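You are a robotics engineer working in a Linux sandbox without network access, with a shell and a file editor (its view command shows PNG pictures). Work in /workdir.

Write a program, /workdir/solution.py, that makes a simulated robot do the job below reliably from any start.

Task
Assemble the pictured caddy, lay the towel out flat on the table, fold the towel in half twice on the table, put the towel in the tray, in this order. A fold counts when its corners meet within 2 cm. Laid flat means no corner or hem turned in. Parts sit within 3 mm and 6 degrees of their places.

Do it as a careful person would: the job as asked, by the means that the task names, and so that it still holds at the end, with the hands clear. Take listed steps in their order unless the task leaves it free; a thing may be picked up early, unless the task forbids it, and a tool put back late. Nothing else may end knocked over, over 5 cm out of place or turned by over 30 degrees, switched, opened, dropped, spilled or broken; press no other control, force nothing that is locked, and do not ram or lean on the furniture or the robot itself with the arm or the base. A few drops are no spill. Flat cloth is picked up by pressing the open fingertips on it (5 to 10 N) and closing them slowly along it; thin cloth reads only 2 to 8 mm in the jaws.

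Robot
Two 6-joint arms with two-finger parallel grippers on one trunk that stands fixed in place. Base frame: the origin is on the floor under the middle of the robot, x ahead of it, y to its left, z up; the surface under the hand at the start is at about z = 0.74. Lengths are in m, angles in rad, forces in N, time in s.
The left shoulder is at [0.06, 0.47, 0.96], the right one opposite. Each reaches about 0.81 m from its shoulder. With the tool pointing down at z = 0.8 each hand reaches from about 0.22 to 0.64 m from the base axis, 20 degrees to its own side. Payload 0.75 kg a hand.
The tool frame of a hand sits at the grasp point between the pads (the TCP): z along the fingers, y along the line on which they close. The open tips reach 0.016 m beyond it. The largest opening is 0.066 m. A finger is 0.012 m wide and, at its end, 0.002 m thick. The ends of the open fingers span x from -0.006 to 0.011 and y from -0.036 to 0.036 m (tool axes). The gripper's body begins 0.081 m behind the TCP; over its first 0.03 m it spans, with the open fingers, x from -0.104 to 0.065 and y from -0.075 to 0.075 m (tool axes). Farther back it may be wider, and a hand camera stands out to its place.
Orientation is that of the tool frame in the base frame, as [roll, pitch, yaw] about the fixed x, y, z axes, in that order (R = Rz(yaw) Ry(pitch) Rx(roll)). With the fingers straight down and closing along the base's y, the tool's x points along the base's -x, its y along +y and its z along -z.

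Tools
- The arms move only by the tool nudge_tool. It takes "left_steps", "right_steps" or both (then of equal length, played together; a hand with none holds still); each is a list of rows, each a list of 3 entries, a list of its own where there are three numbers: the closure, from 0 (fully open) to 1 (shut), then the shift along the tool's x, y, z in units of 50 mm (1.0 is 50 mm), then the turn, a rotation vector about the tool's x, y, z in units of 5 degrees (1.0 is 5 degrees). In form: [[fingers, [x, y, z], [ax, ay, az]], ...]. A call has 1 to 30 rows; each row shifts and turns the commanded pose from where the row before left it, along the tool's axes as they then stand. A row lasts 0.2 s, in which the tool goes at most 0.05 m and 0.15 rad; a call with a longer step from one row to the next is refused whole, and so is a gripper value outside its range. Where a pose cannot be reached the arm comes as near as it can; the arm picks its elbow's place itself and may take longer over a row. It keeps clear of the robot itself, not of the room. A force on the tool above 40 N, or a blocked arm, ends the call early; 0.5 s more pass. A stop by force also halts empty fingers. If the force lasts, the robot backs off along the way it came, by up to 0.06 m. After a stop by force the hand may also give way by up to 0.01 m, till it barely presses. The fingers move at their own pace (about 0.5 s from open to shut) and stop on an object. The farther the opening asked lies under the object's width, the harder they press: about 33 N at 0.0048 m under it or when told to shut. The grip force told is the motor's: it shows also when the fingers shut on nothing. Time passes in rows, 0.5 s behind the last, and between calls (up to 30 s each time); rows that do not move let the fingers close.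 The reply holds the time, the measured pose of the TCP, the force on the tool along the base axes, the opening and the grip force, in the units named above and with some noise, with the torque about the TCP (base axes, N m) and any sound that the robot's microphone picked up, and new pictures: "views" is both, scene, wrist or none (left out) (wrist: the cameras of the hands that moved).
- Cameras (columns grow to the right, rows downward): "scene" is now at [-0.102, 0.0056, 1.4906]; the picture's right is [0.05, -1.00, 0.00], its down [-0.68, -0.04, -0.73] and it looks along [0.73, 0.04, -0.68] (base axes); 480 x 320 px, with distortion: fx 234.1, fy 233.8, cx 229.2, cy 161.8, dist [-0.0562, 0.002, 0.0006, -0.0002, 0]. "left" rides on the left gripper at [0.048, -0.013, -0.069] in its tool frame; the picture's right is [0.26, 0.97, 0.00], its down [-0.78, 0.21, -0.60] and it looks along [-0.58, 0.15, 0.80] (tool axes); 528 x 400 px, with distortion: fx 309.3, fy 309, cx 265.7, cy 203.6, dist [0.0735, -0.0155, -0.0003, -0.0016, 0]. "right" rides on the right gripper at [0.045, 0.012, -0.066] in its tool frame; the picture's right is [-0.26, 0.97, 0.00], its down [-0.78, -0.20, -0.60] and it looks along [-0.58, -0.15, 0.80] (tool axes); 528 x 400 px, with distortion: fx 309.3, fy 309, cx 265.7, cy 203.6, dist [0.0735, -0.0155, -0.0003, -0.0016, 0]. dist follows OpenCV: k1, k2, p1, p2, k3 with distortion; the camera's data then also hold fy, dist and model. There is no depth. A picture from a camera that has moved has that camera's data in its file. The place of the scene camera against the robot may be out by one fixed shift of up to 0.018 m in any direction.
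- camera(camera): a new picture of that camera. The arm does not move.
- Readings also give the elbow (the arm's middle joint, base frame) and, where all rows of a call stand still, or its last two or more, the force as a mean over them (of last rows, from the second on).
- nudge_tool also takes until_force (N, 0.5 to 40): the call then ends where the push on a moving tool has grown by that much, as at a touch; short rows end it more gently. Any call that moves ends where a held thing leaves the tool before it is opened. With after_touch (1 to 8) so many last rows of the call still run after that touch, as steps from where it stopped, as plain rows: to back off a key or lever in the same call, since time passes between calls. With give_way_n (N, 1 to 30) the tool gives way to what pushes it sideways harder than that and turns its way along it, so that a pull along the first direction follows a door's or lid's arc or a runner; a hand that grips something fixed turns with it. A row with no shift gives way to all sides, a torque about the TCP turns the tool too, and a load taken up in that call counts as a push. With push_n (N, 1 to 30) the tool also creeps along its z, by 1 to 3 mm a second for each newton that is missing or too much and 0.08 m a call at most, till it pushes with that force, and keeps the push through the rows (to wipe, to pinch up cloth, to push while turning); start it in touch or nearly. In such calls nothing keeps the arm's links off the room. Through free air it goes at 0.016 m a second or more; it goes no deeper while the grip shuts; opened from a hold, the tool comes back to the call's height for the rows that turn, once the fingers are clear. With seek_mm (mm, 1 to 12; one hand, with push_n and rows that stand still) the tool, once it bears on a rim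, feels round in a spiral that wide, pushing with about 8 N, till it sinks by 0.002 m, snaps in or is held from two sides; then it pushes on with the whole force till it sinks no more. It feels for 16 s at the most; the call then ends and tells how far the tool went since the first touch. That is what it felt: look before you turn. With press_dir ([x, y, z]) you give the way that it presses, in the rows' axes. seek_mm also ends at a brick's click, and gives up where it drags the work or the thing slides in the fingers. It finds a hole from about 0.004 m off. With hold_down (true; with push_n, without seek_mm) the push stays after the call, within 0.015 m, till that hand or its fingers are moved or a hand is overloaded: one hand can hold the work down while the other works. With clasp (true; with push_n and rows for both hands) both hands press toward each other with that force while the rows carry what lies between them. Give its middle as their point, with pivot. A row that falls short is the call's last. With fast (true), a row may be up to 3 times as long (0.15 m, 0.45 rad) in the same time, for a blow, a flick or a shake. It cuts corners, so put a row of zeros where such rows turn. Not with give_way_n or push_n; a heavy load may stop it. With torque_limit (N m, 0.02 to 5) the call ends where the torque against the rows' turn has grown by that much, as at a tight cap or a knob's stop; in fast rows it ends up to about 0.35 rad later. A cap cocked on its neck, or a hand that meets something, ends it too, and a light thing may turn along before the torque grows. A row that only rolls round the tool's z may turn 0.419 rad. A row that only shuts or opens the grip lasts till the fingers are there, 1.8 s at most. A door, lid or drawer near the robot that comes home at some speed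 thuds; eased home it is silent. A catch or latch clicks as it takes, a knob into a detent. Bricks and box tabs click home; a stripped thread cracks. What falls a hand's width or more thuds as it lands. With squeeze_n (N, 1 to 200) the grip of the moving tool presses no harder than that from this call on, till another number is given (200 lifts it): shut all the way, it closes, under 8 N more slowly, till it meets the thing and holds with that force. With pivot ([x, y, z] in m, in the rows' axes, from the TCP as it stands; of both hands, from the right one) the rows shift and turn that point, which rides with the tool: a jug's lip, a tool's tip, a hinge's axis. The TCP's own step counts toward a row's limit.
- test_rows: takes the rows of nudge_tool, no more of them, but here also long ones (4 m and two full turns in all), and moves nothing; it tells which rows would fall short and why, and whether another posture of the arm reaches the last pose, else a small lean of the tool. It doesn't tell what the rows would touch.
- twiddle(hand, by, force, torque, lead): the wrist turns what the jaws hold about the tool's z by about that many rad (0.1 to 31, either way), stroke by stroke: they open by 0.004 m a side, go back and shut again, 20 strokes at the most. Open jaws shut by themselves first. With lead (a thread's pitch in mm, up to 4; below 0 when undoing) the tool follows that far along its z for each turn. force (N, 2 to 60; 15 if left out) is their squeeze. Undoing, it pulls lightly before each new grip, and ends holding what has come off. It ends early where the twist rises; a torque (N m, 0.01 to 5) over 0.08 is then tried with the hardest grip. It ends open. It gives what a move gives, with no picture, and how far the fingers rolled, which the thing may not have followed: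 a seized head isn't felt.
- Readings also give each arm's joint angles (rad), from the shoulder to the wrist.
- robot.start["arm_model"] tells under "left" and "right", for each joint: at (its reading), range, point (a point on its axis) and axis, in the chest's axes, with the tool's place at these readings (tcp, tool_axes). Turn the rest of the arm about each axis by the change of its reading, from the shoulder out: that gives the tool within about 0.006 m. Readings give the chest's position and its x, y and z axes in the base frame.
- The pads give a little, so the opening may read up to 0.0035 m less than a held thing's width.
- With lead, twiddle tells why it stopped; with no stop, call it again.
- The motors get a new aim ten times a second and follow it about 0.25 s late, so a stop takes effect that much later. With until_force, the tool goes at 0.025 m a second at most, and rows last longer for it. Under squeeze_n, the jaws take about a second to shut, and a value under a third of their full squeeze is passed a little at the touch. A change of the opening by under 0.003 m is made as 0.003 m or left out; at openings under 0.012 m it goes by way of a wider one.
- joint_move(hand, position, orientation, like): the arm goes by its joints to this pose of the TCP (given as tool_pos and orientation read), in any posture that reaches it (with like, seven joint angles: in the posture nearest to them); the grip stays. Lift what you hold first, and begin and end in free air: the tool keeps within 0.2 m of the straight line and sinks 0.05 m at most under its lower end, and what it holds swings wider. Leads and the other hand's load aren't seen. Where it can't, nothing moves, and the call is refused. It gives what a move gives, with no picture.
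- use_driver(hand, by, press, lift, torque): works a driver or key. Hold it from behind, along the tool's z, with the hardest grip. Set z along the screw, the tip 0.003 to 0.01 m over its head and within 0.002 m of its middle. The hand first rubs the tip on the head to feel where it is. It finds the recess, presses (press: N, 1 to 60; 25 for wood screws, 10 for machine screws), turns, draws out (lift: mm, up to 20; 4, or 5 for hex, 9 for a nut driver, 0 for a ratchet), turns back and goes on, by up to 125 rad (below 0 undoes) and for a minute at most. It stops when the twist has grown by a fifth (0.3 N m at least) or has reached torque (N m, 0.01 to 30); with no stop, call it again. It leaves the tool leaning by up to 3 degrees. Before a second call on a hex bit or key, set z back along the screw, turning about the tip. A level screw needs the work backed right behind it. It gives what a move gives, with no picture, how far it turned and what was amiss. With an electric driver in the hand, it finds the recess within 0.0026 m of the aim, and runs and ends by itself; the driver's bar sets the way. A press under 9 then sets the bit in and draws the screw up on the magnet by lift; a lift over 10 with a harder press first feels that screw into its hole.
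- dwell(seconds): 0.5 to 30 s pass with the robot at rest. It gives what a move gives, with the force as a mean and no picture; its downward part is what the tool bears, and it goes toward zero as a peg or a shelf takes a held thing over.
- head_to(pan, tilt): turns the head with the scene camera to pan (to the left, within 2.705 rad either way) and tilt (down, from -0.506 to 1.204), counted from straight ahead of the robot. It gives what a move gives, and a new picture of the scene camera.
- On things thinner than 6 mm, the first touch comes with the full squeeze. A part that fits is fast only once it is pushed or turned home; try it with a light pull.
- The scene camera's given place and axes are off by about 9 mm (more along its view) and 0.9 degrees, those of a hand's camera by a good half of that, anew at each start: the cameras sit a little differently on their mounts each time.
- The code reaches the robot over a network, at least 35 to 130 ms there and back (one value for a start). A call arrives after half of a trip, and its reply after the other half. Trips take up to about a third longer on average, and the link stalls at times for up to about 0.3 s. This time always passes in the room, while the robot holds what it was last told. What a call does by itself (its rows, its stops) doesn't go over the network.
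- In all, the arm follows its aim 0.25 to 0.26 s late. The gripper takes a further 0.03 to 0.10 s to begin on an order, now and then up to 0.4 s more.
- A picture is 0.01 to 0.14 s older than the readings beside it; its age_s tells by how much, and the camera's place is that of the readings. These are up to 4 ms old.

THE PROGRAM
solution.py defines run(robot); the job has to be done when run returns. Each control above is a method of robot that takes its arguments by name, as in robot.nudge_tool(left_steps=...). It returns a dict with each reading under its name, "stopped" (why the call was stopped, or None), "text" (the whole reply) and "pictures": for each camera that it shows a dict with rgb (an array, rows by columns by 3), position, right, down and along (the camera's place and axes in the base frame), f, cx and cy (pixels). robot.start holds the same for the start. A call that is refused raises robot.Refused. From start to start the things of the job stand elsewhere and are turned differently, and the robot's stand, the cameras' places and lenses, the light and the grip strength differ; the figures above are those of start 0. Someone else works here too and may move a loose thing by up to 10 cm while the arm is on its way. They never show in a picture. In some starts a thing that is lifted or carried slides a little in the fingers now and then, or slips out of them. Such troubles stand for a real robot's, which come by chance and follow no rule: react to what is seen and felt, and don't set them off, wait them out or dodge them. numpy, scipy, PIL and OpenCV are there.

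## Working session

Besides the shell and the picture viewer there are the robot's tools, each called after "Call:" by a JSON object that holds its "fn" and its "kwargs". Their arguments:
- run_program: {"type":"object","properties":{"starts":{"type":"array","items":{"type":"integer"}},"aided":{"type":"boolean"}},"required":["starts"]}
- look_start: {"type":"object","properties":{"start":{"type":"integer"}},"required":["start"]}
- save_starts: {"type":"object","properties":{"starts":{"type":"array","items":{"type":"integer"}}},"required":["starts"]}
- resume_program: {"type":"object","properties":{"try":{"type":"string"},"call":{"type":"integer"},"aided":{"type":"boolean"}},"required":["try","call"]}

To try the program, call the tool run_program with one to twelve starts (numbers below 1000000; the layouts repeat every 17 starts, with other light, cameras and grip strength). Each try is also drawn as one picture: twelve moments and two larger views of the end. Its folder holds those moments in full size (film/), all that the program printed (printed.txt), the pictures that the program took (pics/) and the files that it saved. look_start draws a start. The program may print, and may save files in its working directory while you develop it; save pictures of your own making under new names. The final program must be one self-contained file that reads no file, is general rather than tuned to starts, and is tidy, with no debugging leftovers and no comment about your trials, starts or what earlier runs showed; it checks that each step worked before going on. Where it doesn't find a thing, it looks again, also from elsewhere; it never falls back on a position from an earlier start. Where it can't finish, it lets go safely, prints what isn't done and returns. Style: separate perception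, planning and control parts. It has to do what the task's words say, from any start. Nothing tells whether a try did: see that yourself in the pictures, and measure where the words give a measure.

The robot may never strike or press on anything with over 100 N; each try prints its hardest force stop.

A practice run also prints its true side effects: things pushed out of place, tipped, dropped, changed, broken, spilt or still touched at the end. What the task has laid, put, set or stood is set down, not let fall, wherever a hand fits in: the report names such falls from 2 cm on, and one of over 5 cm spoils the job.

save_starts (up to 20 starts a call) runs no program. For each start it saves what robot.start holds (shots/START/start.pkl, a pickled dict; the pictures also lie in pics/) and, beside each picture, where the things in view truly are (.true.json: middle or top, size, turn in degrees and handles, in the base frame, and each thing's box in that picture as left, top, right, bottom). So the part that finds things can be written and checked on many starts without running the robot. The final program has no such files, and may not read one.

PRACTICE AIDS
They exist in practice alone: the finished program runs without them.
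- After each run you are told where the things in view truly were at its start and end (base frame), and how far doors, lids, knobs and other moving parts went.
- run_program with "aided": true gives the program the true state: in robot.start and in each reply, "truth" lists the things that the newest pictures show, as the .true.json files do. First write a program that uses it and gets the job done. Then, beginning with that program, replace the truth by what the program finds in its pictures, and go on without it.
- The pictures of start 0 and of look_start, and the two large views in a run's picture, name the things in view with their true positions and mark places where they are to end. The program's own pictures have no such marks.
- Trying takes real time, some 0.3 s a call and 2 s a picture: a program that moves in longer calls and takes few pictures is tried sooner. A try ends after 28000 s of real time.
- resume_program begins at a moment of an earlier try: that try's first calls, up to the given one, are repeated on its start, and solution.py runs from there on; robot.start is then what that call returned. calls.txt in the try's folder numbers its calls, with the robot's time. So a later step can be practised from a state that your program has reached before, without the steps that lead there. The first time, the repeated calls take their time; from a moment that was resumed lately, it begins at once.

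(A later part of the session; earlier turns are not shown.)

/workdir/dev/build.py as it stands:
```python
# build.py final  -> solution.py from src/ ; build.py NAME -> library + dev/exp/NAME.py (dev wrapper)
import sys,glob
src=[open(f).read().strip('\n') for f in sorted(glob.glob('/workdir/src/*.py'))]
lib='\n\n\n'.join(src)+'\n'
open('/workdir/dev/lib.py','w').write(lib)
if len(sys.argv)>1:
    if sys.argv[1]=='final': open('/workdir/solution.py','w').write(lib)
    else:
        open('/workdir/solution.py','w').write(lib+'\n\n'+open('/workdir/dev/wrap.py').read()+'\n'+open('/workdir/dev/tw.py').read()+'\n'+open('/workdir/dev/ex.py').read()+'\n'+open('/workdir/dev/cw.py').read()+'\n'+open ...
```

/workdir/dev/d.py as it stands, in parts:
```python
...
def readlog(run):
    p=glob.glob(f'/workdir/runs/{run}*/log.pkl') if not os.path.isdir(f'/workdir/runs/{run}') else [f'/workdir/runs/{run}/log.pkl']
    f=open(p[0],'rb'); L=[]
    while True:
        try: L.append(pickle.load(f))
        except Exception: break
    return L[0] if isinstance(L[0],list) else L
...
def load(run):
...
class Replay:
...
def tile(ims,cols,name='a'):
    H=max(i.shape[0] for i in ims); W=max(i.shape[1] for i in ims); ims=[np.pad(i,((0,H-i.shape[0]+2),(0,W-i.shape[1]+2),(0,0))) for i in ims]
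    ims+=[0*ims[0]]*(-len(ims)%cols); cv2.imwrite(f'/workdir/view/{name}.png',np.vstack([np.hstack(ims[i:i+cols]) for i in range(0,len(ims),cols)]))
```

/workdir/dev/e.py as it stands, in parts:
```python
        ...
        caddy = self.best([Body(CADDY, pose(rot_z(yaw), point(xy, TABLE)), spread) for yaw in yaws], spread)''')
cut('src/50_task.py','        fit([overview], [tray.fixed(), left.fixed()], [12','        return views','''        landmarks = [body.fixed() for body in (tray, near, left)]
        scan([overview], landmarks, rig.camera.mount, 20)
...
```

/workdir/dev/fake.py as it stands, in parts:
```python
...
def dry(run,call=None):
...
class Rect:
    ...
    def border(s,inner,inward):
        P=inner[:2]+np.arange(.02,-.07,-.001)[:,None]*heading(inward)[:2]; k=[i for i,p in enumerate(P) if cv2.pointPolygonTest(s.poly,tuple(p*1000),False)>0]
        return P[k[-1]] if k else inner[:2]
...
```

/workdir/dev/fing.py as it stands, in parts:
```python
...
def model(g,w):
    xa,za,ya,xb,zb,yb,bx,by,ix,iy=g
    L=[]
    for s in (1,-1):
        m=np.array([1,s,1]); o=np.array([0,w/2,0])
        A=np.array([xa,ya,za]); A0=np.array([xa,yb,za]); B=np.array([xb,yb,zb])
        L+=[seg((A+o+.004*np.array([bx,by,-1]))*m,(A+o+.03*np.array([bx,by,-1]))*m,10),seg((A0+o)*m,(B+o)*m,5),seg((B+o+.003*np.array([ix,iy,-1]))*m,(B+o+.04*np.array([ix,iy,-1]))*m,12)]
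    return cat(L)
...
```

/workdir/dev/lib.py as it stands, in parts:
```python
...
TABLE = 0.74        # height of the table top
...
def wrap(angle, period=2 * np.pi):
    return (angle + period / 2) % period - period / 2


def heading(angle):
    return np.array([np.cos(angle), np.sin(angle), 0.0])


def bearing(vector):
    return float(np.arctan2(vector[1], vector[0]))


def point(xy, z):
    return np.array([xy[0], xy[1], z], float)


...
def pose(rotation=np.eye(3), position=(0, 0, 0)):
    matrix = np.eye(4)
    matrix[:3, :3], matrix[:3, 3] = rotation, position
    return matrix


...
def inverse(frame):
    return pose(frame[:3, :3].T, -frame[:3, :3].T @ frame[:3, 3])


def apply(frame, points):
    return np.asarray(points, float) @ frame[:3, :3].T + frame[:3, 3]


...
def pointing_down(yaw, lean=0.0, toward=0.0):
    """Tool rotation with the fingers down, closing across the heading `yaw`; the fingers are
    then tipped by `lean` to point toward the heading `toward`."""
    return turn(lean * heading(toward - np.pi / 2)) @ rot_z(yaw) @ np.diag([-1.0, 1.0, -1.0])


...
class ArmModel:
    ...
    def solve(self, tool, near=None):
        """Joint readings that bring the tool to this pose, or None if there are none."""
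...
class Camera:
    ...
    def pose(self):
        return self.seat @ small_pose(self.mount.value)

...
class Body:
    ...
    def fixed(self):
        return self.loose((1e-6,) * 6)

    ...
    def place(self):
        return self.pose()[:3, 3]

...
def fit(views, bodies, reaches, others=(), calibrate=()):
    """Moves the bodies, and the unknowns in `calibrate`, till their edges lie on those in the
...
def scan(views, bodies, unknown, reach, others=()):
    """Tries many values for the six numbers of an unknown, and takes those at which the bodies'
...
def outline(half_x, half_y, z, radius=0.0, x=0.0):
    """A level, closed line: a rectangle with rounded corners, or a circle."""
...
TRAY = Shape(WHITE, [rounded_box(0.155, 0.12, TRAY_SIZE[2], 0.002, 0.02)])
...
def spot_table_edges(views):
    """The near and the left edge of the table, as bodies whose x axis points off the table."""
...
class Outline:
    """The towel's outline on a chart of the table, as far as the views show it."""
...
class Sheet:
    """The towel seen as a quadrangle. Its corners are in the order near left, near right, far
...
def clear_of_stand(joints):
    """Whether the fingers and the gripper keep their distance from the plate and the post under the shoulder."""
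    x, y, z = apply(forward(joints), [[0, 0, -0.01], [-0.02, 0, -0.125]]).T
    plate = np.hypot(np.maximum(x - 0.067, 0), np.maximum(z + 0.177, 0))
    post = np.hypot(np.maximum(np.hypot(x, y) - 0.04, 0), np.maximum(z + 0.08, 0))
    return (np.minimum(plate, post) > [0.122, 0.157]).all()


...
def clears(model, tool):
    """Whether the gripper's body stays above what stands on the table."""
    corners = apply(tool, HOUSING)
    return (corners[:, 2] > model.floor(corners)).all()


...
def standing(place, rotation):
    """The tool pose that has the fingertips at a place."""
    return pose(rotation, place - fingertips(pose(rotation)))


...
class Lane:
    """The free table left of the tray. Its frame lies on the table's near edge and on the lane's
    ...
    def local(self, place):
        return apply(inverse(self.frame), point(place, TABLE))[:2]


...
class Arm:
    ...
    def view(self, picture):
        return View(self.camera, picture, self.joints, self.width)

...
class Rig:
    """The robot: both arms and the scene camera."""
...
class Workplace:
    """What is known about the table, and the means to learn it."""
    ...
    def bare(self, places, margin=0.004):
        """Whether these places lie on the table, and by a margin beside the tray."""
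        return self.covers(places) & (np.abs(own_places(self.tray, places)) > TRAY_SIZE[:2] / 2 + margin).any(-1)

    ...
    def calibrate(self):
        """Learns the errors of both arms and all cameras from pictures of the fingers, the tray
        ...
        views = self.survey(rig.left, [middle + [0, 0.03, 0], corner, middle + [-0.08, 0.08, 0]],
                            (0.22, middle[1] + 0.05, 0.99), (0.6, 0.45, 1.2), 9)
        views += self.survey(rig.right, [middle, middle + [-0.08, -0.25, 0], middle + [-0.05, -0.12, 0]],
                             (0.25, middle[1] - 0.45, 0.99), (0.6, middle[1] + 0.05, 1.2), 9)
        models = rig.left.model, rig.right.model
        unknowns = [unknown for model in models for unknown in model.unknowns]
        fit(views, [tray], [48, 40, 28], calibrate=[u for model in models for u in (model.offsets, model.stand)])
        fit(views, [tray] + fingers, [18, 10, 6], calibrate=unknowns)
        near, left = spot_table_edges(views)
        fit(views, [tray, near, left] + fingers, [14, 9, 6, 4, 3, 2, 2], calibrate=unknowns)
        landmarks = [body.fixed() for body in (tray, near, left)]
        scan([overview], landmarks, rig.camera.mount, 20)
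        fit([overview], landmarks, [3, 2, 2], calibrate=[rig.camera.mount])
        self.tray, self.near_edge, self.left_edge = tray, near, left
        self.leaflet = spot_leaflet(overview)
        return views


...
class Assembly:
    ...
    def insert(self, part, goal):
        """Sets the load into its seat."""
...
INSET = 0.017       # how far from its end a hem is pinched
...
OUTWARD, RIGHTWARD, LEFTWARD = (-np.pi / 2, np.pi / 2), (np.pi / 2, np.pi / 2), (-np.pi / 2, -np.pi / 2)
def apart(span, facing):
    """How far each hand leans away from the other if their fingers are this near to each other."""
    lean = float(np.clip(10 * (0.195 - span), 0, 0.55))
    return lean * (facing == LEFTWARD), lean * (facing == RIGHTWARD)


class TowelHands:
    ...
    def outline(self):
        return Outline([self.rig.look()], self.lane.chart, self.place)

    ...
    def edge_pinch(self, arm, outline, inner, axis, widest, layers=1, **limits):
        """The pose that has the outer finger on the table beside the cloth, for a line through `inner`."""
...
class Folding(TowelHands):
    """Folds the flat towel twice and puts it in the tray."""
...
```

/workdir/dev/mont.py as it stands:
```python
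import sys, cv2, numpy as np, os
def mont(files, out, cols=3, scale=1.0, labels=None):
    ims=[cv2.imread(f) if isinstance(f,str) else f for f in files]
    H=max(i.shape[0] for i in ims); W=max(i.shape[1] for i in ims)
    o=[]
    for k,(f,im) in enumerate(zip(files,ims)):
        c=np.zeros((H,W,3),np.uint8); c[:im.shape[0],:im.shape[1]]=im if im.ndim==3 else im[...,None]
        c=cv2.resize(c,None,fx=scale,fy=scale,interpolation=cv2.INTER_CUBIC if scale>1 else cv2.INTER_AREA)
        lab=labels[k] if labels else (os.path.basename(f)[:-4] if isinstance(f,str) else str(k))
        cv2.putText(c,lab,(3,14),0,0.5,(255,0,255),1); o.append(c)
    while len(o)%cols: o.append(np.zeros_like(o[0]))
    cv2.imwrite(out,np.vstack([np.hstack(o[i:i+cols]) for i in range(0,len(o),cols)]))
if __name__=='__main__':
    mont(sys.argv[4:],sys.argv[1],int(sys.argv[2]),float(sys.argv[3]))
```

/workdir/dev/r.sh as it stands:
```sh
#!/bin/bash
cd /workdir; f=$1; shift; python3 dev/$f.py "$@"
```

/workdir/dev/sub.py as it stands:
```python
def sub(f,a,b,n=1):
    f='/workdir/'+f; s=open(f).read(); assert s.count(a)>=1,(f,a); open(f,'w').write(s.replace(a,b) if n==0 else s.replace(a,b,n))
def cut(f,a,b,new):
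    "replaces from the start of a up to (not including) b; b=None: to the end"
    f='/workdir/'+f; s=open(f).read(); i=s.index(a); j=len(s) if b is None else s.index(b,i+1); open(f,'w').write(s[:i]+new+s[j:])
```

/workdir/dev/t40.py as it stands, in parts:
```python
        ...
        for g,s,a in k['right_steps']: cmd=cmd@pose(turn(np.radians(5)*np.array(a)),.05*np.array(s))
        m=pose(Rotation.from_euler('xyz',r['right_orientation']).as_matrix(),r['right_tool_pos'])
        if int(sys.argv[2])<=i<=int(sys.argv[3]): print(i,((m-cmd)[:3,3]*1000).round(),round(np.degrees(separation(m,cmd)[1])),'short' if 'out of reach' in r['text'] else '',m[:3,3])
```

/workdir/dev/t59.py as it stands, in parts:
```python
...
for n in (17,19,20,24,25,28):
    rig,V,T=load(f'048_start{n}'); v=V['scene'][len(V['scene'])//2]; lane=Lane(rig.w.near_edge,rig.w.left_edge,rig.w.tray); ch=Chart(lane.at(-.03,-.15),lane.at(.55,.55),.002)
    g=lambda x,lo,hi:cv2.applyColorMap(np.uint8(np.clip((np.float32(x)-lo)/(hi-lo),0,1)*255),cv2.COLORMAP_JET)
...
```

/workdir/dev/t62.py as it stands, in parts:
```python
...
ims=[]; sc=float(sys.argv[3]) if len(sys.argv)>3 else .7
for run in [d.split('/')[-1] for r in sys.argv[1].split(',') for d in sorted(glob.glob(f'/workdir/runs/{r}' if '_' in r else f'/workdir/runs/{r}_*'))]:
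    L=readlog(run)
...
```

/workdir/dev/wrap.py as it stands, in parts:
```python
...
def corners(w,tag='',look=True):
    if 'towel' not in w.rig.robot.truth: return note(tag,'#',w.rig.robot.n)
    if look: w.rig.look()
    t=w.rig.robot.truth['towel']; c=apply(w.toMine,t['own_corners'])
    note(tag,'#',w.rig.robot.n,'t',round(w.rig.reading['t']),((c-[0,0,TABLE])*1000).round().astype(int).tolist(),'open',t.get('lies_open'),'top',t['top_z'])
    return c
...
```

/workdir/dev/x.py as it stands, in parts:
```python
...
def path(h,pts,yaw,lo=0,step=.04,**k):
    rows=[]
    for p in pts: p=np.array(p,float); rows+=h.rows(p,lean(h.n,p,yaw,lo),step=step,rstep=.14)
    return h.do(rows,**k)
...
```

```bash
cd /workdir
cat > dev/t63.py <<'E'
from fake import *
for n in (21,23,27,26,19):
    rig,V,T=load(f'048_start{n}'); w=rig.w; lane=Lane(w.near_edge,w.left_edge,w.tray); L=readlog(f'048_start{n}')
    line=[l for l in open(f'/workdir/runs/048_start{n}/notes.txt') if l.startswith(('TURNED','FLAT'))][-1]; call=int(line.split()[2])
    v=[v for v in V['scene'] if v.call<=call][-1]; s=Sheet(Outline([v],lane.chart,w))
    print(n,'lane',lane.frame[:2,3],round(lane.width,3),[lane.local(c).round(3) for c in s.corners],round(np.degrees(s.yaw)))
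    rig,w=dry(f'048_start{n}'); F=Folding(w); layers=1 if n==19 else 2
    yaw=bearing(s.corners[0]-s.corners[1])-np.pi/2; facing=OUTWARD if n==19 else RIGHTWARD
    for k,arm in enumerate(F.arms):
        inner=s.corners[k]+(INSET*heading(yaw)+INSET*heading(yaw+(2*k-1)*np.pi/2))[:2]; lean=apart(s.sides[0]-2*INSET,facing)[k]
        f=s.outline.border(inner,yaw)+np.outer([-.006,.026],heading(yaw)[:2])
        try: T=F.edge_pinch(arm,s.outline,inner,yaw,.6,layers,like=yaw+facing[k],least_lean=lean or -.75); r='ok',arm.model.solve(T).round(2)
        except Failure as e:
            T=standing(point(f.mean(0),TABLE),pointing_down(yaw+facing[k],lean,yaw+facing[k])); q=arm.model.solve(T); r='FAIL',q,q is not None and clear_of_stand(q),clears(arm.model,T)
        print('  ',arm.side,round(np.degrees(yaw)),f.round(3).tolist(),w.bare(f,.018),r)
E
dev/r.sh t63; grep -A12 Traceback runs/048_start26/notes.txt | tail -n 8 | cut -c1-150; grep -A12 Traceback runs/048_start20/notes.txt | tail -n 4 | cut -c1-150
```

```text
21 lane [0.243 0.084] 0.498 [array([0.007, 0.157]), array([ 0.032, -0.011]), array([0.501, 0.06 ]), array([0.481, 0.224])] 8
   left 8 [[0.246, 0.224], [0.278, 0.228]] [False  True] ('FAIL', array([-0.896,  0.374,  2.249,  0.069,  0.51 , -2.637]), np.True_, np.True_)
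   right 8 [[0.267, 0.089], [0.298, 0.094]] [ True  True] ('ok', array([ 1.13,  0.86,  1.38,  0.49,  0.43, -1.06]))
    F.fold(sheet,2); sheet=Sheet(F.survey()); spread('QUARTER')
    ~~~~~~^^^^^^^^^
  File "solution.py", line 2496, in fold
    self.carry_both([[point(goal - back * ahead, TABLE + height) for goal in goals]
    ~~~~~~~~~~~~~~~^^^^^^^^^^^^^^^^^^^^^^^^^^^^^^^^^^^^^^^^^^^^^^^^^^^^^^^^^^^^^^^^
                     for back, height in ((0.025, 0.035), (0.0, 0.004 + 0.003 * layers))], 0.1, landing=True)
                     ^^^^^^^^^^^^^^^^^^^^^^^^^^^^^^^^^^^^^^^^^^^^^^^^^^^^^^^^^^^^^^^^^^^^^^^^^^^^^^^^^^^^^^^^
  File "solution.py", line 2285, in carry_both
  File "solution.py", line 2474, in draw_in
    edge = self.outline().edge(self.lane.at(far, middle), self.lane.yaw, span / 2, 0.07)
  File "solution.py", line 1021, in edge
    raise Failure("an edge of the towel is hidden")Traceback (most recent call last):
  File "/workdir/dev/t63.py", line 3, in <module>
    rig,V,T=load(f'048_start{n}'); w=rig.w; lane=Lane(w.near_edge,w.left_edge,w.tray); L=readlog(f'048_start{n}')
            ~~~~^^^^^^^^^^^^^^^^^
  File "/workdir/dev/d.py", line 16, in load
    rig=Rig(r); w=rig.w=Workplace(rig)
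  File "/workdir/dev/lib.py", line 1664, in __init__
    self.left, self.right = Arm(self, "left"), Arm(self, "right")
                            ~~~^^^^^^^^^^^^^^
  File "/workdir/dev/lib.py", line 1582, in __init__
    self.camera = Camera(rig.reading["pictures"][side], self.model, self.joints, self.width)
                                                                    ^^^^^^^^^^^
  File "/workdir/dev/fake.py", line 8, in <lambda>
    Arm.joints=property(lambda s:J[s]); Arm.width=property(lambda s:max(.002,s.opening)); Arm.read=lambda s,n:np.array([0,0,20.])
                                 ~^^^
KeyError: <lib.Arm object at 0x7f25d0aac8a0>
```

```bash
cd /workdir && python3 - <<'E'
import sys; sys.path.insert(0,'dev')
from d import *
L=readlog('048_start17'); last=None
for i,(n,k,r) in enumerate(L):
    for t in r.get('truth',[]):
        if t['name']=='tray' and (last is None or np.abs(np.subtract(t['centre'],last)).max()>.003): last=t['centre']; print(i,last,t['yaw'],r.get('left_tool_pos'),r.get('right_tool_pos'))
for n in range(17,29):
    rig,V,T=load(f'048_start{n}'); w=rig.w; lane=Lane(w.near_edge,w.left_edge,w.tray)
    print(n,n-17,lane.frame[:2,3],'width',round(lane.width,3),'free',round(-apply(inverse(lane.frame@pose(position=(0,lane.width,0)))@w.tray.pose(),TRAY.solids[0])[:,1].max(),3),'yaw',round(np.degrees(lane.yaw),1))
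E
cat dev/t16.py; dev/r.sh t16 048_start17 116 146 .62 6
```

```text
0 [0.474, -0.195, 0.754] -96.0 [0.3512, 0.0449, 1.0114] [0.3672, -0.2755, 0.9971]
140 [0.406, -0.06, 0.754] -112.0 [0.583, 0.1214, 1.1189] [0.298, 0.0292, 0.874]
143 [0.424, -0.049, 0.756] -105.0 [0.583, 0.1215, 1.1191] [0.3025, 0.087, 0.7633]
146 [0.409, -0.163, 0.943] -114.0 [0.4461, 0.3197, 1.1534] [0.3019, -0.0188, 1.0076]
147 [0.689, -0.042, 0.799] -62.0 [0.5278, 0.4315, 0.8463] [0.5116, -0.0371, 0.8528]
149 [0.651, -0.035, 0.762] -69.0 [0.528, 0.4361, 0.8464] [0.4722, -0.0007, 0.7893]
150 [0.65, -0.034, 0.756] -69.0 [0.528, 0.4362, 0.8464] [0.4725, -0.0012, 0.7893]
162 [0.519, 0.113, 0.754] -55.0 [0.504, 0.4351, 0.8045] [0.5059, 0.0165, 0.8148]
203 [0.522, 0.111, 0.754] -55.0 [0.5265, 0.4352, 0.8463] [0.365, 0.1713, 0.7967]
232 [0.526, 0.108, 0.754] -53.0 [0.3461, 0.1154, 0.7597] [0.1941, -0.5615, 1.1627]
233 [0.52, 0.164, 0.758] -35.0 [0.3441, 0.1165, 0.767] [0.1941, -0.5615, 1.1627]
234 [0.519, 0.167, 0.758] -34.0 None None
236 [0.498, 0.192, 0.816] -23.0 [0.3406, 0.1204, 0.8802] [0.1942, -0.5615, 1.1627]
237 [0.341, 0.085, 1.173] 12.0 [0.2341, 0.0317, 1.3155] [0.1943, -0.5616, 1.1626]
238 [0.702, 0.235, 1.028] 21.0 [0.5848, 0.1194, 1.1136] [0.1943, -0.5616, 1.1626]
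240 [0.71, 0.225, 1.046] 24.0 [0.5897, 0.115, 1.1346] [0.1943, -0.5616, 1.1626]
241 [0.707, 0.226, 1.043] 25.0 [0.5893, 0.115, 1.1337] [0.1943, -0.5616, 1.1626]
242 [0.588, 0.396, 0.764] 25.0 [0.5363, 0.2246, 0.7947] [0.1942, -0.5615, 1.1627]
244 [0.589, 0.393, 0.754] 25.0 [0.542, 0.2294, 0.7973] [0.1942, -0.5615, 1.1627]
17 0 [ 0.241 -0.007] width 0.49 free 0.547 yaw -0.2
18 1 [0.294 0.033] width 0.502 free 0.532 yaw -0.0
19 2 [ 0.244 -0.006] width 0.49 free 0.551 yaw 0.4
20 3 [0.248 0.098] width 0.488 free 0.518 yaw 0.3
21 4 [0.243 0.084] width 0.498 free 0.528 yaw 0.0
22 5 [ 0.296 -0.051] width 0.49 free 0.55 yaw 0.4
23 6 [ 0.243 -0.005] width 0.49 free 0.573 yaw -0.1
24 7 [ 0.293 -0.002] width 0.49 free 0.565 yaw -0.2
25 8 [0.25  0.037] width 0.287 free 0.317 yaw -0.2
26 9 [0.246 0.038] width 0.5 free 0.53 yaw 0.2
27 10 [0.295 0.02 ] width 0.517 free 0.591 yaw -0.3
28 11 [0.256 0.012] width 0.49 free 0.566 yaw 0.3
# t16.py RUN from to [scale] [cols]: scene pictures between calls
from d import *
ims=[]
for run in sys.argv[1].split(','):
  L=readlog(run); sc=float(sys.argv[4]) if len(sys.argv)>4 else 1
  for i in range(int(sys.argv[2]),min(len(L),int(sys.argv[3])+1)):
    p=L[i][2].get('pictures',{}).get('scene')
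    if p:
        im=cv2.resize(np.ascontiguousarray(p['rgb'][50:270,70:390,::-1]),None,fx=sc,fy=sc,interpolation=cv2.INTER_CUBIC); cv2.putText(im,f'{i}',(2,12),0,.45,(255,0,255)); ims.append(im)
tile(ims,int(sys.argv[5]) if len(sys.argv)>5 else 5)
```

View /workdir/view/a.png

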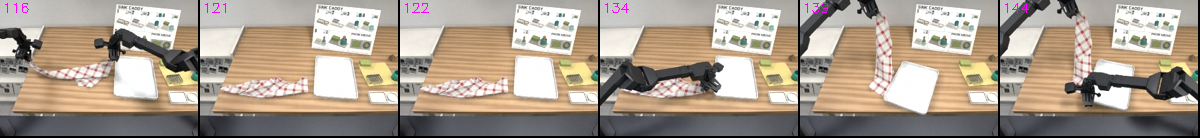

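```bash
cd /workdir && grep -h '^cal' runs/048_*/notes.txt | tr '\n' ' '; echo; python3 - <<'E'
import sys; sys.path.insert(0,'dev')
from d import *
L=readlog('048_start17')
for i in range(128,141):
    n,k,r=L[i]; print(i,n,r.get('t'),r.get('left_tool_pos'),r.get('left_orientation'),r.get('left_ft_force'),r.get('left_grip_width'),[x for x in r['text'].split('\n') if 'sound' in x or 'heard' in x][:1],[(t['name'],t.get('centre') or t.get('top')) for t in r.get('truth',[]) if 'tray' in t['name']])
ims=[]
for i in range(126,140):
    for c,p in L[i][2].get('pictures',{}).items():
        if c=='left': im=np.ascontiguousarray(p['rgb'][...,::-1]); cv2.putText(im,str(i),(2,12),0,.5,(255,0,255)); ims.append(im)
tile(ims,3)
E
grep -n "def spot_table_edges" -B1 -A32 src/22_things.py; grep -n "^TABLE_EDGE" -B2 -A3 src/22_things.py
```

```text
cal [0.93, 0.96, 0.89] cal [0.88, 0.9, 0.9] cal [0.93, 0.88, 0.87] cal [0.96, 0.97, 0.93] cal [0.87, 0.96, 0.91] cal [0.89, 0.97, 0.93] cal [0.9, 0.99, 0.86] cal [0.91, 0.9, 0.87] cal [0.91, 0.9, 0.31] cal [0.89, 0.98, 0.92] cal [0.88, 0.99, 0.86] cal [0.88, 0.9, 0.56] 
128 nudge_tool 358.2 [0.3636, -0.0286, 0.7591] [3.065, 0.101, 2.424] [1.2, -2.7, 10.9] 0.0299 [] [('towel tray', [0.474, -0.195, 0.744]), ('tray', [0.474, -0.195, 0.754])]
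129 nudge_tool 359.9 [0.3635, -0.0284, 0.7591] [3.07, 0.103, 2.428] [10.5, -16.8, 8.4] 0.0299 [] [('towel tray', [0.474, -0.195, 0.744]), ('tray', [0.474, -0.195, 0.754])]
130 nudge_tool 361.6 [0.3635, -0.0283, 0.759] [3.072, 0.105, 2.428] [12.0, -19.7, 9.4] 0.0299 [] [('towel tray', [0.474, -0.195, 0.744]), ('tray', [0.474, -0.195, 0.754])]
131 nudge_tool 363.2 [0.3634, -0.0282, 0.7591] [3.074, 0.107, 2.428] [12.3, -20.2, 10.2] 0.0299 [] [('towel tray', [0.474, -0.195, 0.744]), ('tray', [0.474, -0.195, 0.754])]
132 nudge_tool 370.0 [0.3633, -0.0249, 0.7593] [3.07, 0.094, 2.424] [2.4, -2.8, 12.4] 0.0061 [] [('towel tray', [0.474, -0.195, 0.744]), ('tray', [0.474, -0.195, 0.754])]
133 nudge_tool 371.9 [0.3625, -0.0257, 0.7728] [3.075, 0.095, 2.417] [2.0, -5.4, -1.6] 0.0019 [] [('towel tray', [0.474, -0.195, 0.744]), ('tray', [0.474, -0.195, 0.754])]
134 camera None None None None None [] [('towel tray', [0.474, -0.195, 0.744]), ('tray', [0.474, -0.195, 0.754])]
135 camera None None None None None [] [('towel tray', [0.474, -0.195, 0.744]), ('tray', [0.474, -0.195, 0.754])]
136 nudge_tool 374.2 [0.3612, -0.0236, 0.89] [3.075, 0.085, 2.414] [-3.1, 5.9, -2.9] 0.0019 [] [('towel tray', [0.474, -0.195, 0.744]), ('tray', [0.474, -0.195, 0.754])]
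137 nudge_tool 378.1 [0.2359, 0.0278, 1.3198] [3.03, 0.866, 1.796] [7.2, -16.1, 16.1] 0.0019 [] [('towel tray', [0.368, -0.106, 0.805])]
138 nudge_tool 382.4 [0.583, 0.1214, 1.1184] [2.617, 0.527, 1.695] [-10.5, 7.3, -8.8] 0.0019 [] []
139 camera None None None None None [] [('towel tray', [0.406, -0.06, 0.744])]
140 nudge_tool 389.2 [0.583, 0.1214, 1.1189] [2.616, 0.529, 1.695] [0.7, -0.1, 0.4] 0.0019 [] [('towel tray', [0.406, -0.06, 0.744]), ('tray', [0.406, -0.06, 0.754])]
118-
119:def spot_table_edges(views):
120-    """The near and the left edge of the table, as bodies whose x axis points off the table."""
121-    chart = Chart((0.1, -0.8), (0.75, 0.85), 0.004)
122-    share, count = chart.merge(views, [view.likeness(WOOD, 0.11) > 0.5 for view in views], TABLE)
123-    wood, seen = share > 0.5, count > 0
124-    near = np.argmin(np.cumsum(wood.sum(1) / np.maximum(seen.sum(1), 20) - 0.2))
125-    left = np.argmax(np.cumsum(wood[near:].sum(0) / np.maximum(seen[near:].sum(0), 20) - 0.2))
126-    x, y = chart.xy[near, left]
127-    return (Body(TABLE_EDGE, pose(rot_z(np.pi), (x, y - 1.04, TABLE)), (1e-5, 1e-5, 0.03, 0.03, 1e-5, 1e-6)),
128-            Body(TABLE_EDGE, pose(rot_z(np.pi / 2), (x + 0.04, y, TABLE)), (1e-5, 1e-5, 0.03, 1e-5, 0.03, 1e-6)))
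129-
130-
131-def spot_leaflet(view):
132-    """The leaflet that leans behind the tray, by the wood beside and in front of it."""
133-    def border(gap):
134-        bottom = [[-gap, y, 0] if gap > 0 else [-0.45 * gap, y, -0.89 * gap] for y in np.linspace(-0.2, 0.2, 12)]
135-        return bottom + [[0.45 * rise, side * (0.21 + gap), 0.89 * rise] for rise in np.linspace(0.01, 0.1, 6) for side in (1, -1)]
136-
137-    white, best = np.float32(whiteness(view)), (0.3, None)
138-    places = np.stack(np.meshgrid(np.arange(0.6, 0.95, 0.008), np.arange(-0.6, 0.1, 0.008), [TABLE]), -1).reshape(-1, 1, 3)
139-    for yaw in np.arange(-0.4, 0.41, 0.04):
140-        inside, outside = (sample(white, view.project(places + np.array(border(gap)) @ rot_z(yaw).T)) for gap in (-0.008, 0.012))
141-        scores = (inside - outside).mean(1)
142-        if scores.max() > best[0]:
143-            best = scores.max(), Body(LEAFLET, pose(rot_z(yaw), places[scores.argmax(), 0]))
144-    return best[1]
48-    ((9, 57), (11.9, 61), (13.6, 66), (13.5, 71), (13, 76), (11.4, 80.5), (7.9, 84)), ((7.9, 84), (7.9, 84.1)))])
49-LEAFLET = Shape(WHITE, [np.array([[x, y, z] for x, z in ((0, 0), (0.135, 0.265), (0.139, 0.263), (0.004, 0)) for y in (-0.21, 0.21)])])
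50:TABLE_EDGE = Shape(WOOD, [], [np.linspace([0.0, 0.0, 0.0], [0.0, -1.0, 0.0], 40)])
51-
52-
53-class Chart:
```

View /workdir/view/a.png

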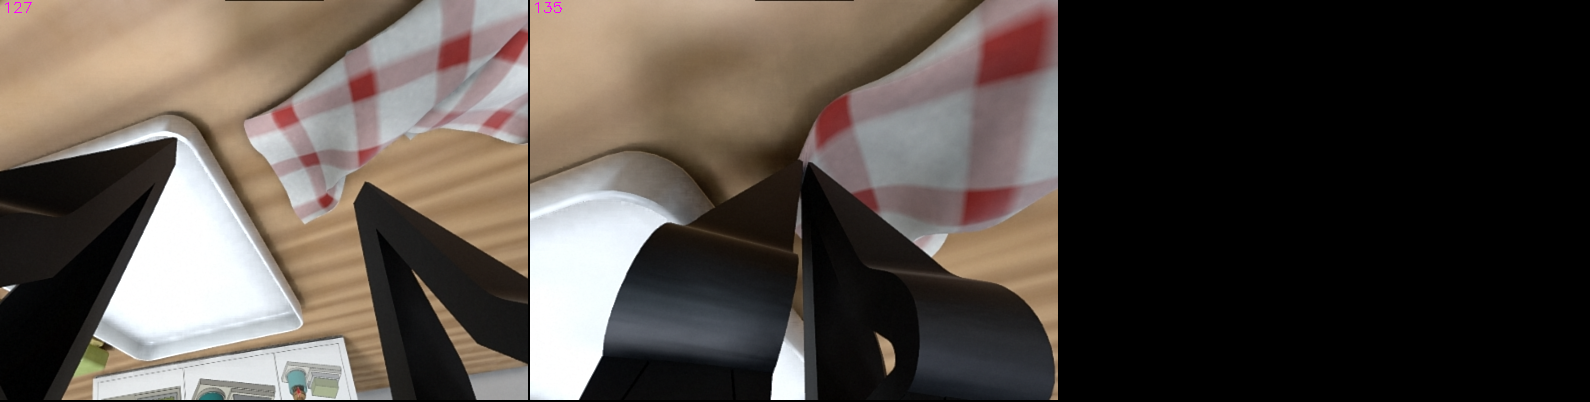

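```bash
cd /workdir && sed -n 165,418p src/20_fit.py; sed -n 94,118p src/22_things.py
```

```text
    def __init__(self, colour, solids, rims=()):
        self.colour, self.solids, self.rims = colour, solids, rims
        self.points = np.vstack(solids or [np.zeros(3)])
        self.middle = (self.points.min(0) + self.points.max(0)) / 2

    def foreign(self, colours):
        """How unlike this thing some colours are; a thing without a colour is black."""
        if self.colour is None:
            return np.maximum(colours[..., 2], 4.0)
        return np.linalg.norm(colours[..., :2] - self.colour, axis=-1)


class Body:
    """A shape at a pose, in the room or (held) in the frame of the tool that looks at it. The
    pose is uncertain by a turn round its middle and a shift, along the axes of that frame. Its
    `cargo` tells the poses on it of other shapes, which move with it."""

    RESTING = (1e-5, 1e-5, 0.3, 0.03, 0.03, 1e-6)
    FREE = (0.1, 0.1, 0.1, 0.005, 0.005, 0.004)

    def __init__(self, shape, origin, spread=RESTING, held=False, cargo=()):
        self.shape, self.origin, self.held, self.cargo = shape, origin, held, dict(cargo)
        self.error = Unknown(*spread)
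        self.support, self.shown, self.clarity = 0.0, 0, 0.0

    def pose(self, view=None):
        middle = apply(self.origin, self.shape.middle)
        frame = shifted(small_pose(self.error.value) @ shifted(self.origin, -middle), middle)
        return view.tool() @ frame if self.held and view else frame

    def loose(self, spread=FREE):
        return Body(self.shape, self.pose(), spread, self.held, self.cargo)

    def group(self):
        return [self] + [Rider(self, shape) for shape in self.cargo]

    def fixed(self):
        return self.loose((1e-6,) * 6)

    def may_show(self, view):
        """Mask of the pixels at which this body can be seen."""
        return view.clear

    @property
    def place(self):
        return self.pose()[:3, 3]

    @property
    def middle(self):
        return apply(self.pose(), self.shape.middle)

    @property
    def yaw(self):
        return bearing(self.pose()[:3, 0])


class Rider(Body):
    """A piece of another body's cargo."""

    def __init__(self, carrier, shape):
        super().__init__(shape, carrier.cargo[shape])
        self.carrier, self.error = carrier, carrier.error

    def pose(self, view=None):
        return self.carrier.pose(view) @ self.origin


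class Finger(Body):
    """One finger of a hand, as seen by that hand's camera."""

    def __init__(self, view, side):
        lines = [line[::-side] for line in finger_lines(np.sign(view.camera.seat[1, 3]), side)]
        super().__init__(Shape(None, [], lines), np.eye(4), (0.003,) * 3 + (0.0002,) * 3, held=True)
        self.camera, self.side = view.camera, side

    def pose(self, view=None):
        return super().pose(view) @ pose(position=(0, self.side * view.width / 2, 0))

    def may_show(self, view):
        return np.full(view.clear.shape, view.camera is self.camera)


def spaced(line, pixels, spacing):
    """Evenly spaced points along a line in space whose vertices show at these pixels."""
    run = np.r_[0, np.cumsum(np.minimum(np.linalg.norm(np.diff(pixels, axis=0), axis=1), 900))]
    stations = np.arange(spacing / 2, run[-1] - 0.5, spacing)
    return tuple(np.stack([np.interp(stations + ahead, run, c) for c in line.T], -1) for ahead in (0, 0.5))


class Edges:
    """The edges of one body that a view should show, and where they are found in it."""

    def __init__(self, view, body, others, spacing):
        self.view, self.body = view, body
        frame = body.pose(view)
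        to_camera = inverse(view.pose()) @ frame
        cover = np.zeros(view.clear.shape, np.uint8)
        for other in others:
            if other is not body and self.covers(other):
                for solid in other.shape.solids:
                    pixels = view.project(apply(other.pose(view), solid))
                    if (pixels > -1e4).all():
                        fill_hull(cover, pixels)
        free = body.may_show(view) & ~grown(cover, 3)
        own, eye = np.zeros_like(cover), inverse(to_camera)[2, 3]
        lines = [(line, not body.shape.solids, free) for line in body.shape.rims if not body.shape.solids or eye > line[0, 2]]
        for solid in sorted(body.shape.solids, key=lambda solid: abs(eye - np.clip(eye, solid[:, 2].min(), solid[:, 2].max()))):
            local = apply(to_camera, solid)
            if (local[:, 2] > 0.005).all():
                order = cv2.convexHull(np.float32(local[:, :2] / local[:, 2:]), returnPoints=False)[:, 0]
                lines.append((solid[np.r_[order, order[0]]], True, free & ~grown(own, 1) if own.any() else free))
                fill_hull(own, view.camera.project(local))
        found = [(np.zeros((0, 3)), np.zeros((0, 2)), np.zeros((0, 2)), np.zeros(0, bool))]
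        for line, outline, visible in lines:
            points, ahead = spaced(line, view.project(apply(frame, line)), spacing)
            pixels = view.project(apply(frame, points))
            along = unit(view.project(apply(frame, ahead)) - pixels)
            normals = np.c_[along[:, 1], -along[:, 0]]
            at_outline = ~lookup(own, pixels + 2 * normals).astype(bool) | (not outline) & (lookup(own, pixels - 2 * normals) == 0)
            keep = lookup(visible, pixels) & ((at_outline == outline) | (not body.shape.rims))
            found.append((points[keep], pixels[keep], normals[keep], at_outline[keep] & outline))
        self.points, self.pixels, self.normals, self.outline = map(np.concatenate, zip(*found))
        self.free = free

    def covers(self, other):
        """Whether the other body is the one in front where the two overlap in the picture."""
        if not (other.shape.solids and self.body.shape.solids):
            return not self.body.held
        view, eye = self.view, self.view.eye()
        ranges = []
        for body in (other, self.body):
            points = apply(body.pose(view), body.shape.points)
            ranges.append((points[:, 2].min(), points[:, 2].max(), length(points.mean(0) - eye)))
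        (low, high, far), (own_low, own_high, own_far) = ranges
        if low > own_low + 0.003 or own_low > low + 0.003:
            return low > own_low or (high > own_high + 0.003 and far < own_far)
        return high > own_high + 0.01 or far < own_far

    def profiles(self, image, steps):
        """What an image shows on lines across the edges."""
        across = self.pixels[:, None] + steps[:, None] * self.normals[:, None]
        along = self.normals[:, None, ::-1] * [1, -1]
        return sum(sample(image, across + k * along) for k in (-1.5, 0, 1.5)) / 3

    def contrast(self, steps):
        """How sharply the picture changes between each of these steps and the next but one."""
        profile = self.profiles(self.view.smooth, steps)
        slope = (profile[:, 2:] - profile[:, :-2]) / (profile.mean((1, 2), keepdims=True) + 13)
        grey = slope.mean(2, keepdims=True)
        return np.linalg.norm(0.4 * grey + 1.2 * (slope - grey), axis=2)

    def search(self, reach):
        """Moves each point to the best edge within `reach` pixels across it."""
        self.weights = np.zeros(len(self.points))
        if not len(self.points):
            return self
        steps = np.arange(-reach - 1.5, reach + 1.6, 0.5)
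        across = self.pixels[:, None] + steps[:, None] * self.normals[:, None]
        if reach > FINE:
            foreign = self.body.shape.foreign(self.profiles(self.view.tones, steps))
            change = (foreign[:, 2:] - foreign[:, :-2]) * self.outline[:, None]
        else:
            change = self.contrast(steps)
        before, middle, after = change[:, :-2], change[:, 1:-1], change[:, 2:]
        steps, across = steps[2:-2], across[:, 2:-2]
        peaks = (middle > before) & (middle >= after) & (middle > 0.015) & lookup(self.free, across)
        merit = peaks * np.sqrt(np.clip(middle, 0, 0.15)) * np.exp(-0.8 * (steps / reach)**2)
        best = np.arange(len(merit)), merit.argmax(1)
        bend = np.minimum(before[best] - 2 * middle[best] + after[best], -1e-6)
        offset = steps[best[1]] + np.clip(0.25 * (before[best] - after[best]) / bend, -0.25, 0.25)
        self.pixels = self.pixels + offset[:, None] * self.normals
        self.weights = peaks[best] * np.clip(middle[best] / 0.06, 0, 1)
        return self

    def relative(self):
        return inverse(self.view.pose()) @ self.body.pose(self.view)

    def residuals(self):
        seen = self.view.camera.project(apply(self.relative(), self.points))
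        return ((seen - self.pixels) * self.normals).sum(1)

    def slopes(self, unknowns):
        """Derivatives of the residuals by the numbers in these unknowns."""
        camera, relative, step = self.view.camera, self.relative(), 1e-5
        local = apply(relative, self.points)
        seen = camera.project(local)
        pull = np.stack([((camera.project(local + step * axis) - seen) * self.normals).sum(1)
                         for axis in np.eye(3)], 1) / step
        back = inverse(relative)
        involved = [self.body.error, camera.mount] + (camera.model.unknowns if camera.model else [])
        twists = []
        for unknown in unknowns:
            for i in range(len(unknown.value)):
                motion = np.eye(4)
                if unknown in involved:
                    unknown.value[i] += step
                    motion = self.relative() @ back
                    unknown.value[i] -= step
                twists.append([motion[2, 1], motion[0, 2], motion[1, 0], *motion[:3, 3]])
        return np.c_[np.cross(local, pull), pull] @ np.array(twists).T / step


def fit(views, bodies, reaches, others=(), calibrate=()):
    """Moves the bodies, and the unknowns in `calibrate`, till their edges lie on those in the
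    views. Each body then tells how many points of its edges are `shown` in the views, and as
    `support` the share of them that was found there."""
    unknowns = list(dict.fromkeys(body.error for body in bodies)) + list(calibrate)
    spread = np.concatenate([unknown.spread for unknown in unknowns])
    everything = list(bodies) + list(others)
    for reach in reaches:
        spacing = 5 if reach <= 6 else 9
        matches = [Edges(view, body, everything, spacing).search(reach) for view in views for body in bodies]
        useful = [edges for edges in matches if edges.weights.any()]
        if not useful:
            break
        slopes = np.vstack([edges.slopes(unknowns) for edges in useful]) * spread
        weights = np.concatenate([edges.weights for edges in useful])
        residuals = np.concatenate([edges.residuals() for edges in useful])
        values = np.concatenate([unknown.value for unknown in unknowns]) / spread
        noise, change = max(reach / 4, 0.6), np.zeros(len(values))
        for scale in (2 * noise, 1.5 * noise, noise, noise):
            trust = weights / (1 + ((residuals + slopes @ change) / scale)**2) / (2 * noise)**2
            change = -np.linalg.solve(slopes.T @ (slopes * trust[:, None]) + np.eye(len(values)),
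                                      slopes.T @ (trust * residuals) + values)
        for unknown, part in zip(unknowns, np.split(change * spread, np.cumsum([len(u.value) for u in unknowns]))):
            unknown.value += part
    for body in bodies:
        own = [edges for edges in matches if edges.body is body and len(edges.points)]
        hits = [(np.abs(edges.residuals()) < 1.3) & (edges.weights > 0) for edges in own]
        hits = np.concatenate(hits + [np.zeros(5, bool)])
        body.support, body.shown = float(hits.mean()), len(hits) - 5
    return matches


def scan(views, bodies, unknown, reach, others=()):
    """Tries many values for the six numbers of an unknown, and takes those at which the bodies'
    edges meet the most contrast, within `reach` pixels. Returns how much that stands out."""
    matches = [Edges(view, body, [*bodies, *others], 6) for view in views for body in bodies]
    matches = [edges for edges in matches if len(edges.points)]
    if not matches:
        return 0.0
    contrast = np.vstack([edges.contrast(np.arange(-reach - 0.5, reach + 0.6, 0.5)) for edges in matches])
    evidence = np.sqrt(np.clip(contrast / 0.08, 0, 1))
    evidence -= gaussian_filter1d(evidence, 10, axis=1)
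    slopes = np.float32(np.vstack([edges.slopes([unknown]) for edges in matches]) * unknown.spread)
    random, best, points = np.random.default_rng(0), np.zeros((1, 6)), np.arange(len(slopes))
    for scale, blur, count in ((1.0, 4, 1200), (0.4, 3, 600), (0.2, 2, 400), (0.08, 1, 300)):
        trials = np.vstack([best, best[np.arange(count) % len(best)] + scale * random.normal(size=(count, 6))])
        columns = np.clip(2 * (np.float32(trials) @ slopes.T + reach) + 0.5, 0, 4 * reach).astype(int)
        scores = gaussian_filter1d(evidence, blur, axis=1)[points, columns].sum(1) / (len(points) + 20)
        scores -= 0.001 * (trials**2).sum(1)
        best = trials[np.argsort(-scores)[:6]]
    unknown.value += best[0] * unknown.spread
    return float(scores.max())
            _, score, _, cell = cv2.minMaxLoc(scores)
            if score > best[0]:
                best = (score, self.places(cell), yaw)
        return best


def whiteness(view):
    """0 on the wood, 1 on white and grey things."""
    return np.clip(view.tones[..., :2] @ np.float32(WHITE) / np.dot(WHITE, WHITE), 0, 1)


def spot(views, chart, images, line, z, yaws, margin):
    """A first guess at a thing's place, from images that are 1 on it and 0 elsewhere."""
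    share, count = chart.merge(views, images, z)
    return chart.match((2 * share - 1) * (count > 0), line, yaws, margin)


def spot_tray(views):
    chart = Chart((0.2, -0.7), (0.85, 0.35), 0.005)
    images = [view.likeness(WHITE, 0.11) > 0.5 for view in views]
    score, xy, yaw = spot(views, chart, images, outline(0.155, 0.12, 0), TABLE + 0.02,
                          np.radians(np.arange(-90, 90, 4)), 0.02)
    return Body(TRAY, pose(rot_z(yaw), point(xy, TABLE))) if score > 0.4 else None
```

```bash
cd /workdir && python3 - <<'E'
import sys; sys.path.insert(0,'dev')
from sub import *
cut('src/50_task.py','        near, left = spot_table_edges(views)\n','        self.tray, self.near_edge, self.left_edge = tray','''        scan([overview], [tray.fixed()], rig.camera.mount, 20)
        near, left = spot_table_edges([overview])
        fit(views, [near, left], [24, 16])
        fit(views, [tray, near, left] + fingers, [14, 9, 6, 4, 3, 2, 2], calibrate=unknowns)
        landmarks = [body.fixed() for body in (tray, near, left)]
        rig.camera.mount.value[:] = 0
        scan([overview], landmarks, rig.camera.mount, 20)
        fit([overview], landmarks, [3, 2, 2], calibrate=[rig.camera.mount])
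        self.landmarks = landmarks
''')
E
python3 dev/build.py; cat > dev/t64.py <<'E'
# t64.py RUN..: calibration replayed
from d import *
import lib
cv2.setNumThreads(1)
for run in [d.split('/')[-1] for r in sys.argv[1:] for d in sorted(glob.glob(f'/workdir/runs/{r}' if '_' in r else f'/workdir/runs/{r}_*'))]:
    R=Replay(run); rig=Rig(R); w=Workplace(rig); got=[]
    old=lib.spot_table_edges
    def sp(v): r=old(v); got.append([r[0].place[0].round(3),r[1].place[1].round(3)]); return r
    lib.spot_table_edges=sp
    def play(*ms,look=False,**o):
        if not look: return
        R.i=next(i for i in range(R.i+1,len(R.L)) if R.L[i][0]=='nudge_tool' and R.L[i][2].get('pictures')); rig.reading.update(R.L[R.i][2]); return [m.arm.view(R.L[R.i][2]['pictures'][m.arm.side]) for m in ms]
    def call(tool,**k):
        j=next(i for i in range(R.i+1,len(R.L)) if R.L[i][0]==tool)
        for i in range(R.i+1,j+1): rig.reading.update(R.L[i][2])
        R.i=j; return R.L[j][2]
    rig.play=play; rig.call=call
    try: w.calibrate()
    except Exception as e: print(run,'EXC',repr(e)); continue
    finally: lib.spot_table_edges=old
    t=R.L[0][2]['truth'] if 'truth' in R.L[0][2] else []; tr=next((x for x in t if x['name']=='tray'),None); tb=next((x for x in t if x['name']=='table'),None); off=w.tray.place[:2]-tr['centre'][:2]
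    print(run,np.array(got).ravel(),'->',np.array([w.near_edge.place[0]-off[0],w.left_edge.place[1]-off[1]-tb['top'][1]]),'off',off,np.degrees([wrap(w.near_edge.yaw-np.pi),w.left_edge.yaw-np.pi/2]).round(1),np.round([b.support for b in (w.tray,w.near_edge,w.left_edge,*w.landmarks)],2),[b.shown for b in (w.near_edge,w.left_edge)],w.leaflet is not None,flush=True)
E
(dev/r.sh t64 048_start17 048_start18 048_start19 048_start20 048_start21 048_start22 > /tmp/a.txt & dev/r.sh t64 048_start23 048_start24 048_start25 048_start26 048_start27 048_start28 > /tmp/b.txt; wait); cat /tmp/a.txt /tmp/b.txt; grep -l '^cal' runs/0[2-4]*/notes.txt | grep -v 048 | cut -d/ -f2 | tr '\n' ' '
```

```text
048_start17 [0.232 0.46  0.212 0.5  ] -> [0.244 0.897] off [-0.005 -0.003] [-0.3 -0.3] [0.92 0.95 0.9  0.65 0.92 0.76] [491, 161] True
048_start18 [0.288 0.552 0.26  0.56 ] -> [0.295 0.894] off [-0.002  0.001] [-0.   0.4] [0.88 0.9  0.9  0.67 0.92 0.76] [591, 268] True
048_start19 [0.236 0.492 0.216 0.496] -> [0.248 0.893] off [-0.002  0.001] [0.3 0.3] [0.93 0.87 0.89 0.67 0.93 0.77] [588, 259] True
048_start20 [0.244 0.592 0.224 0.596] -> [0.246 0.893] off [0.004 0.003] [0.2 0.3] [0.96 0.97 0.94 0.68 0.93 0.78] [426, 296] True
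048_start21 [0.244 0.592 0.216 0.596] -> [0.246 0.893] off [-0.003  0.   ] [ 0.  -0.3] [0.88 0.97 0.91 0.67 0.93 0.76] [628, 223] True
048_start22 [0.276 0.448 0.268 0.452] -> [0.298 0.895] off [0.001 0.004] [0.4 0.2] [0.89 0.96 0.93 0.67 0.93 0.72] [523, 197] True
048_start23 [0.224 0.5   0.22  0.492] -> [0.245 0.897] off [-0.004 -0.002] [-0.2 -0.5] [0.9  0.98 0.87 0.66 0.93 0.77] [592, 240] True
048_start24 [0.276 0.48  0.268 0.484] -> [0.292 0.902] off [-0.002 -0.005] [-0.3 -0.6] [0.92 0.89 0.88 0.8  0.92 0.74] [669, 212] True
048_start25 [0.232 0.556 0.22  0.56 ] -> [0.246 0.893] off [0.002 0.005] [ 0.  -0.2] [0.92 0.81 0.89 0.74 0.93 0.76] [560, 303] True
048_start26 [0.228 0.556 0.22  0.552] -> [0.246 0.896] off [0.001 0.001] [ 0.1 -0. ] [0.89 0.98 0.92 0.71 0.92 0.73] [577, 267] True
048_start27 [0.292 0.544 0.256 0.544] -> [0.294 0.898] off [-0.002 -0.001] [-0.4 -0.5] [0.87 0.99 0.9  0.61 0.92 0.74] [472, 245] True
048_start28 [0.236 0.476 0.236 0.496] -> [0.246 0.897] off [0.011 0.   ] [0.2 0.2] [0.88 0.9  0.88 0.71 0.91 0.74] [562, 284] True
020_start0 020_start1 020_start16 020_start2 020_start3 020_start4 020_start5 020_start8 033_start0 033_start11 033_start12 033_start13 033_start14 033_start16 033_start2 033_start3 033_start4 033_start6 033_start7 033_start9 037_start0 037_start10 037_start11 037_start15 037_start2 037_start3 037_start7 037_start9 
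```

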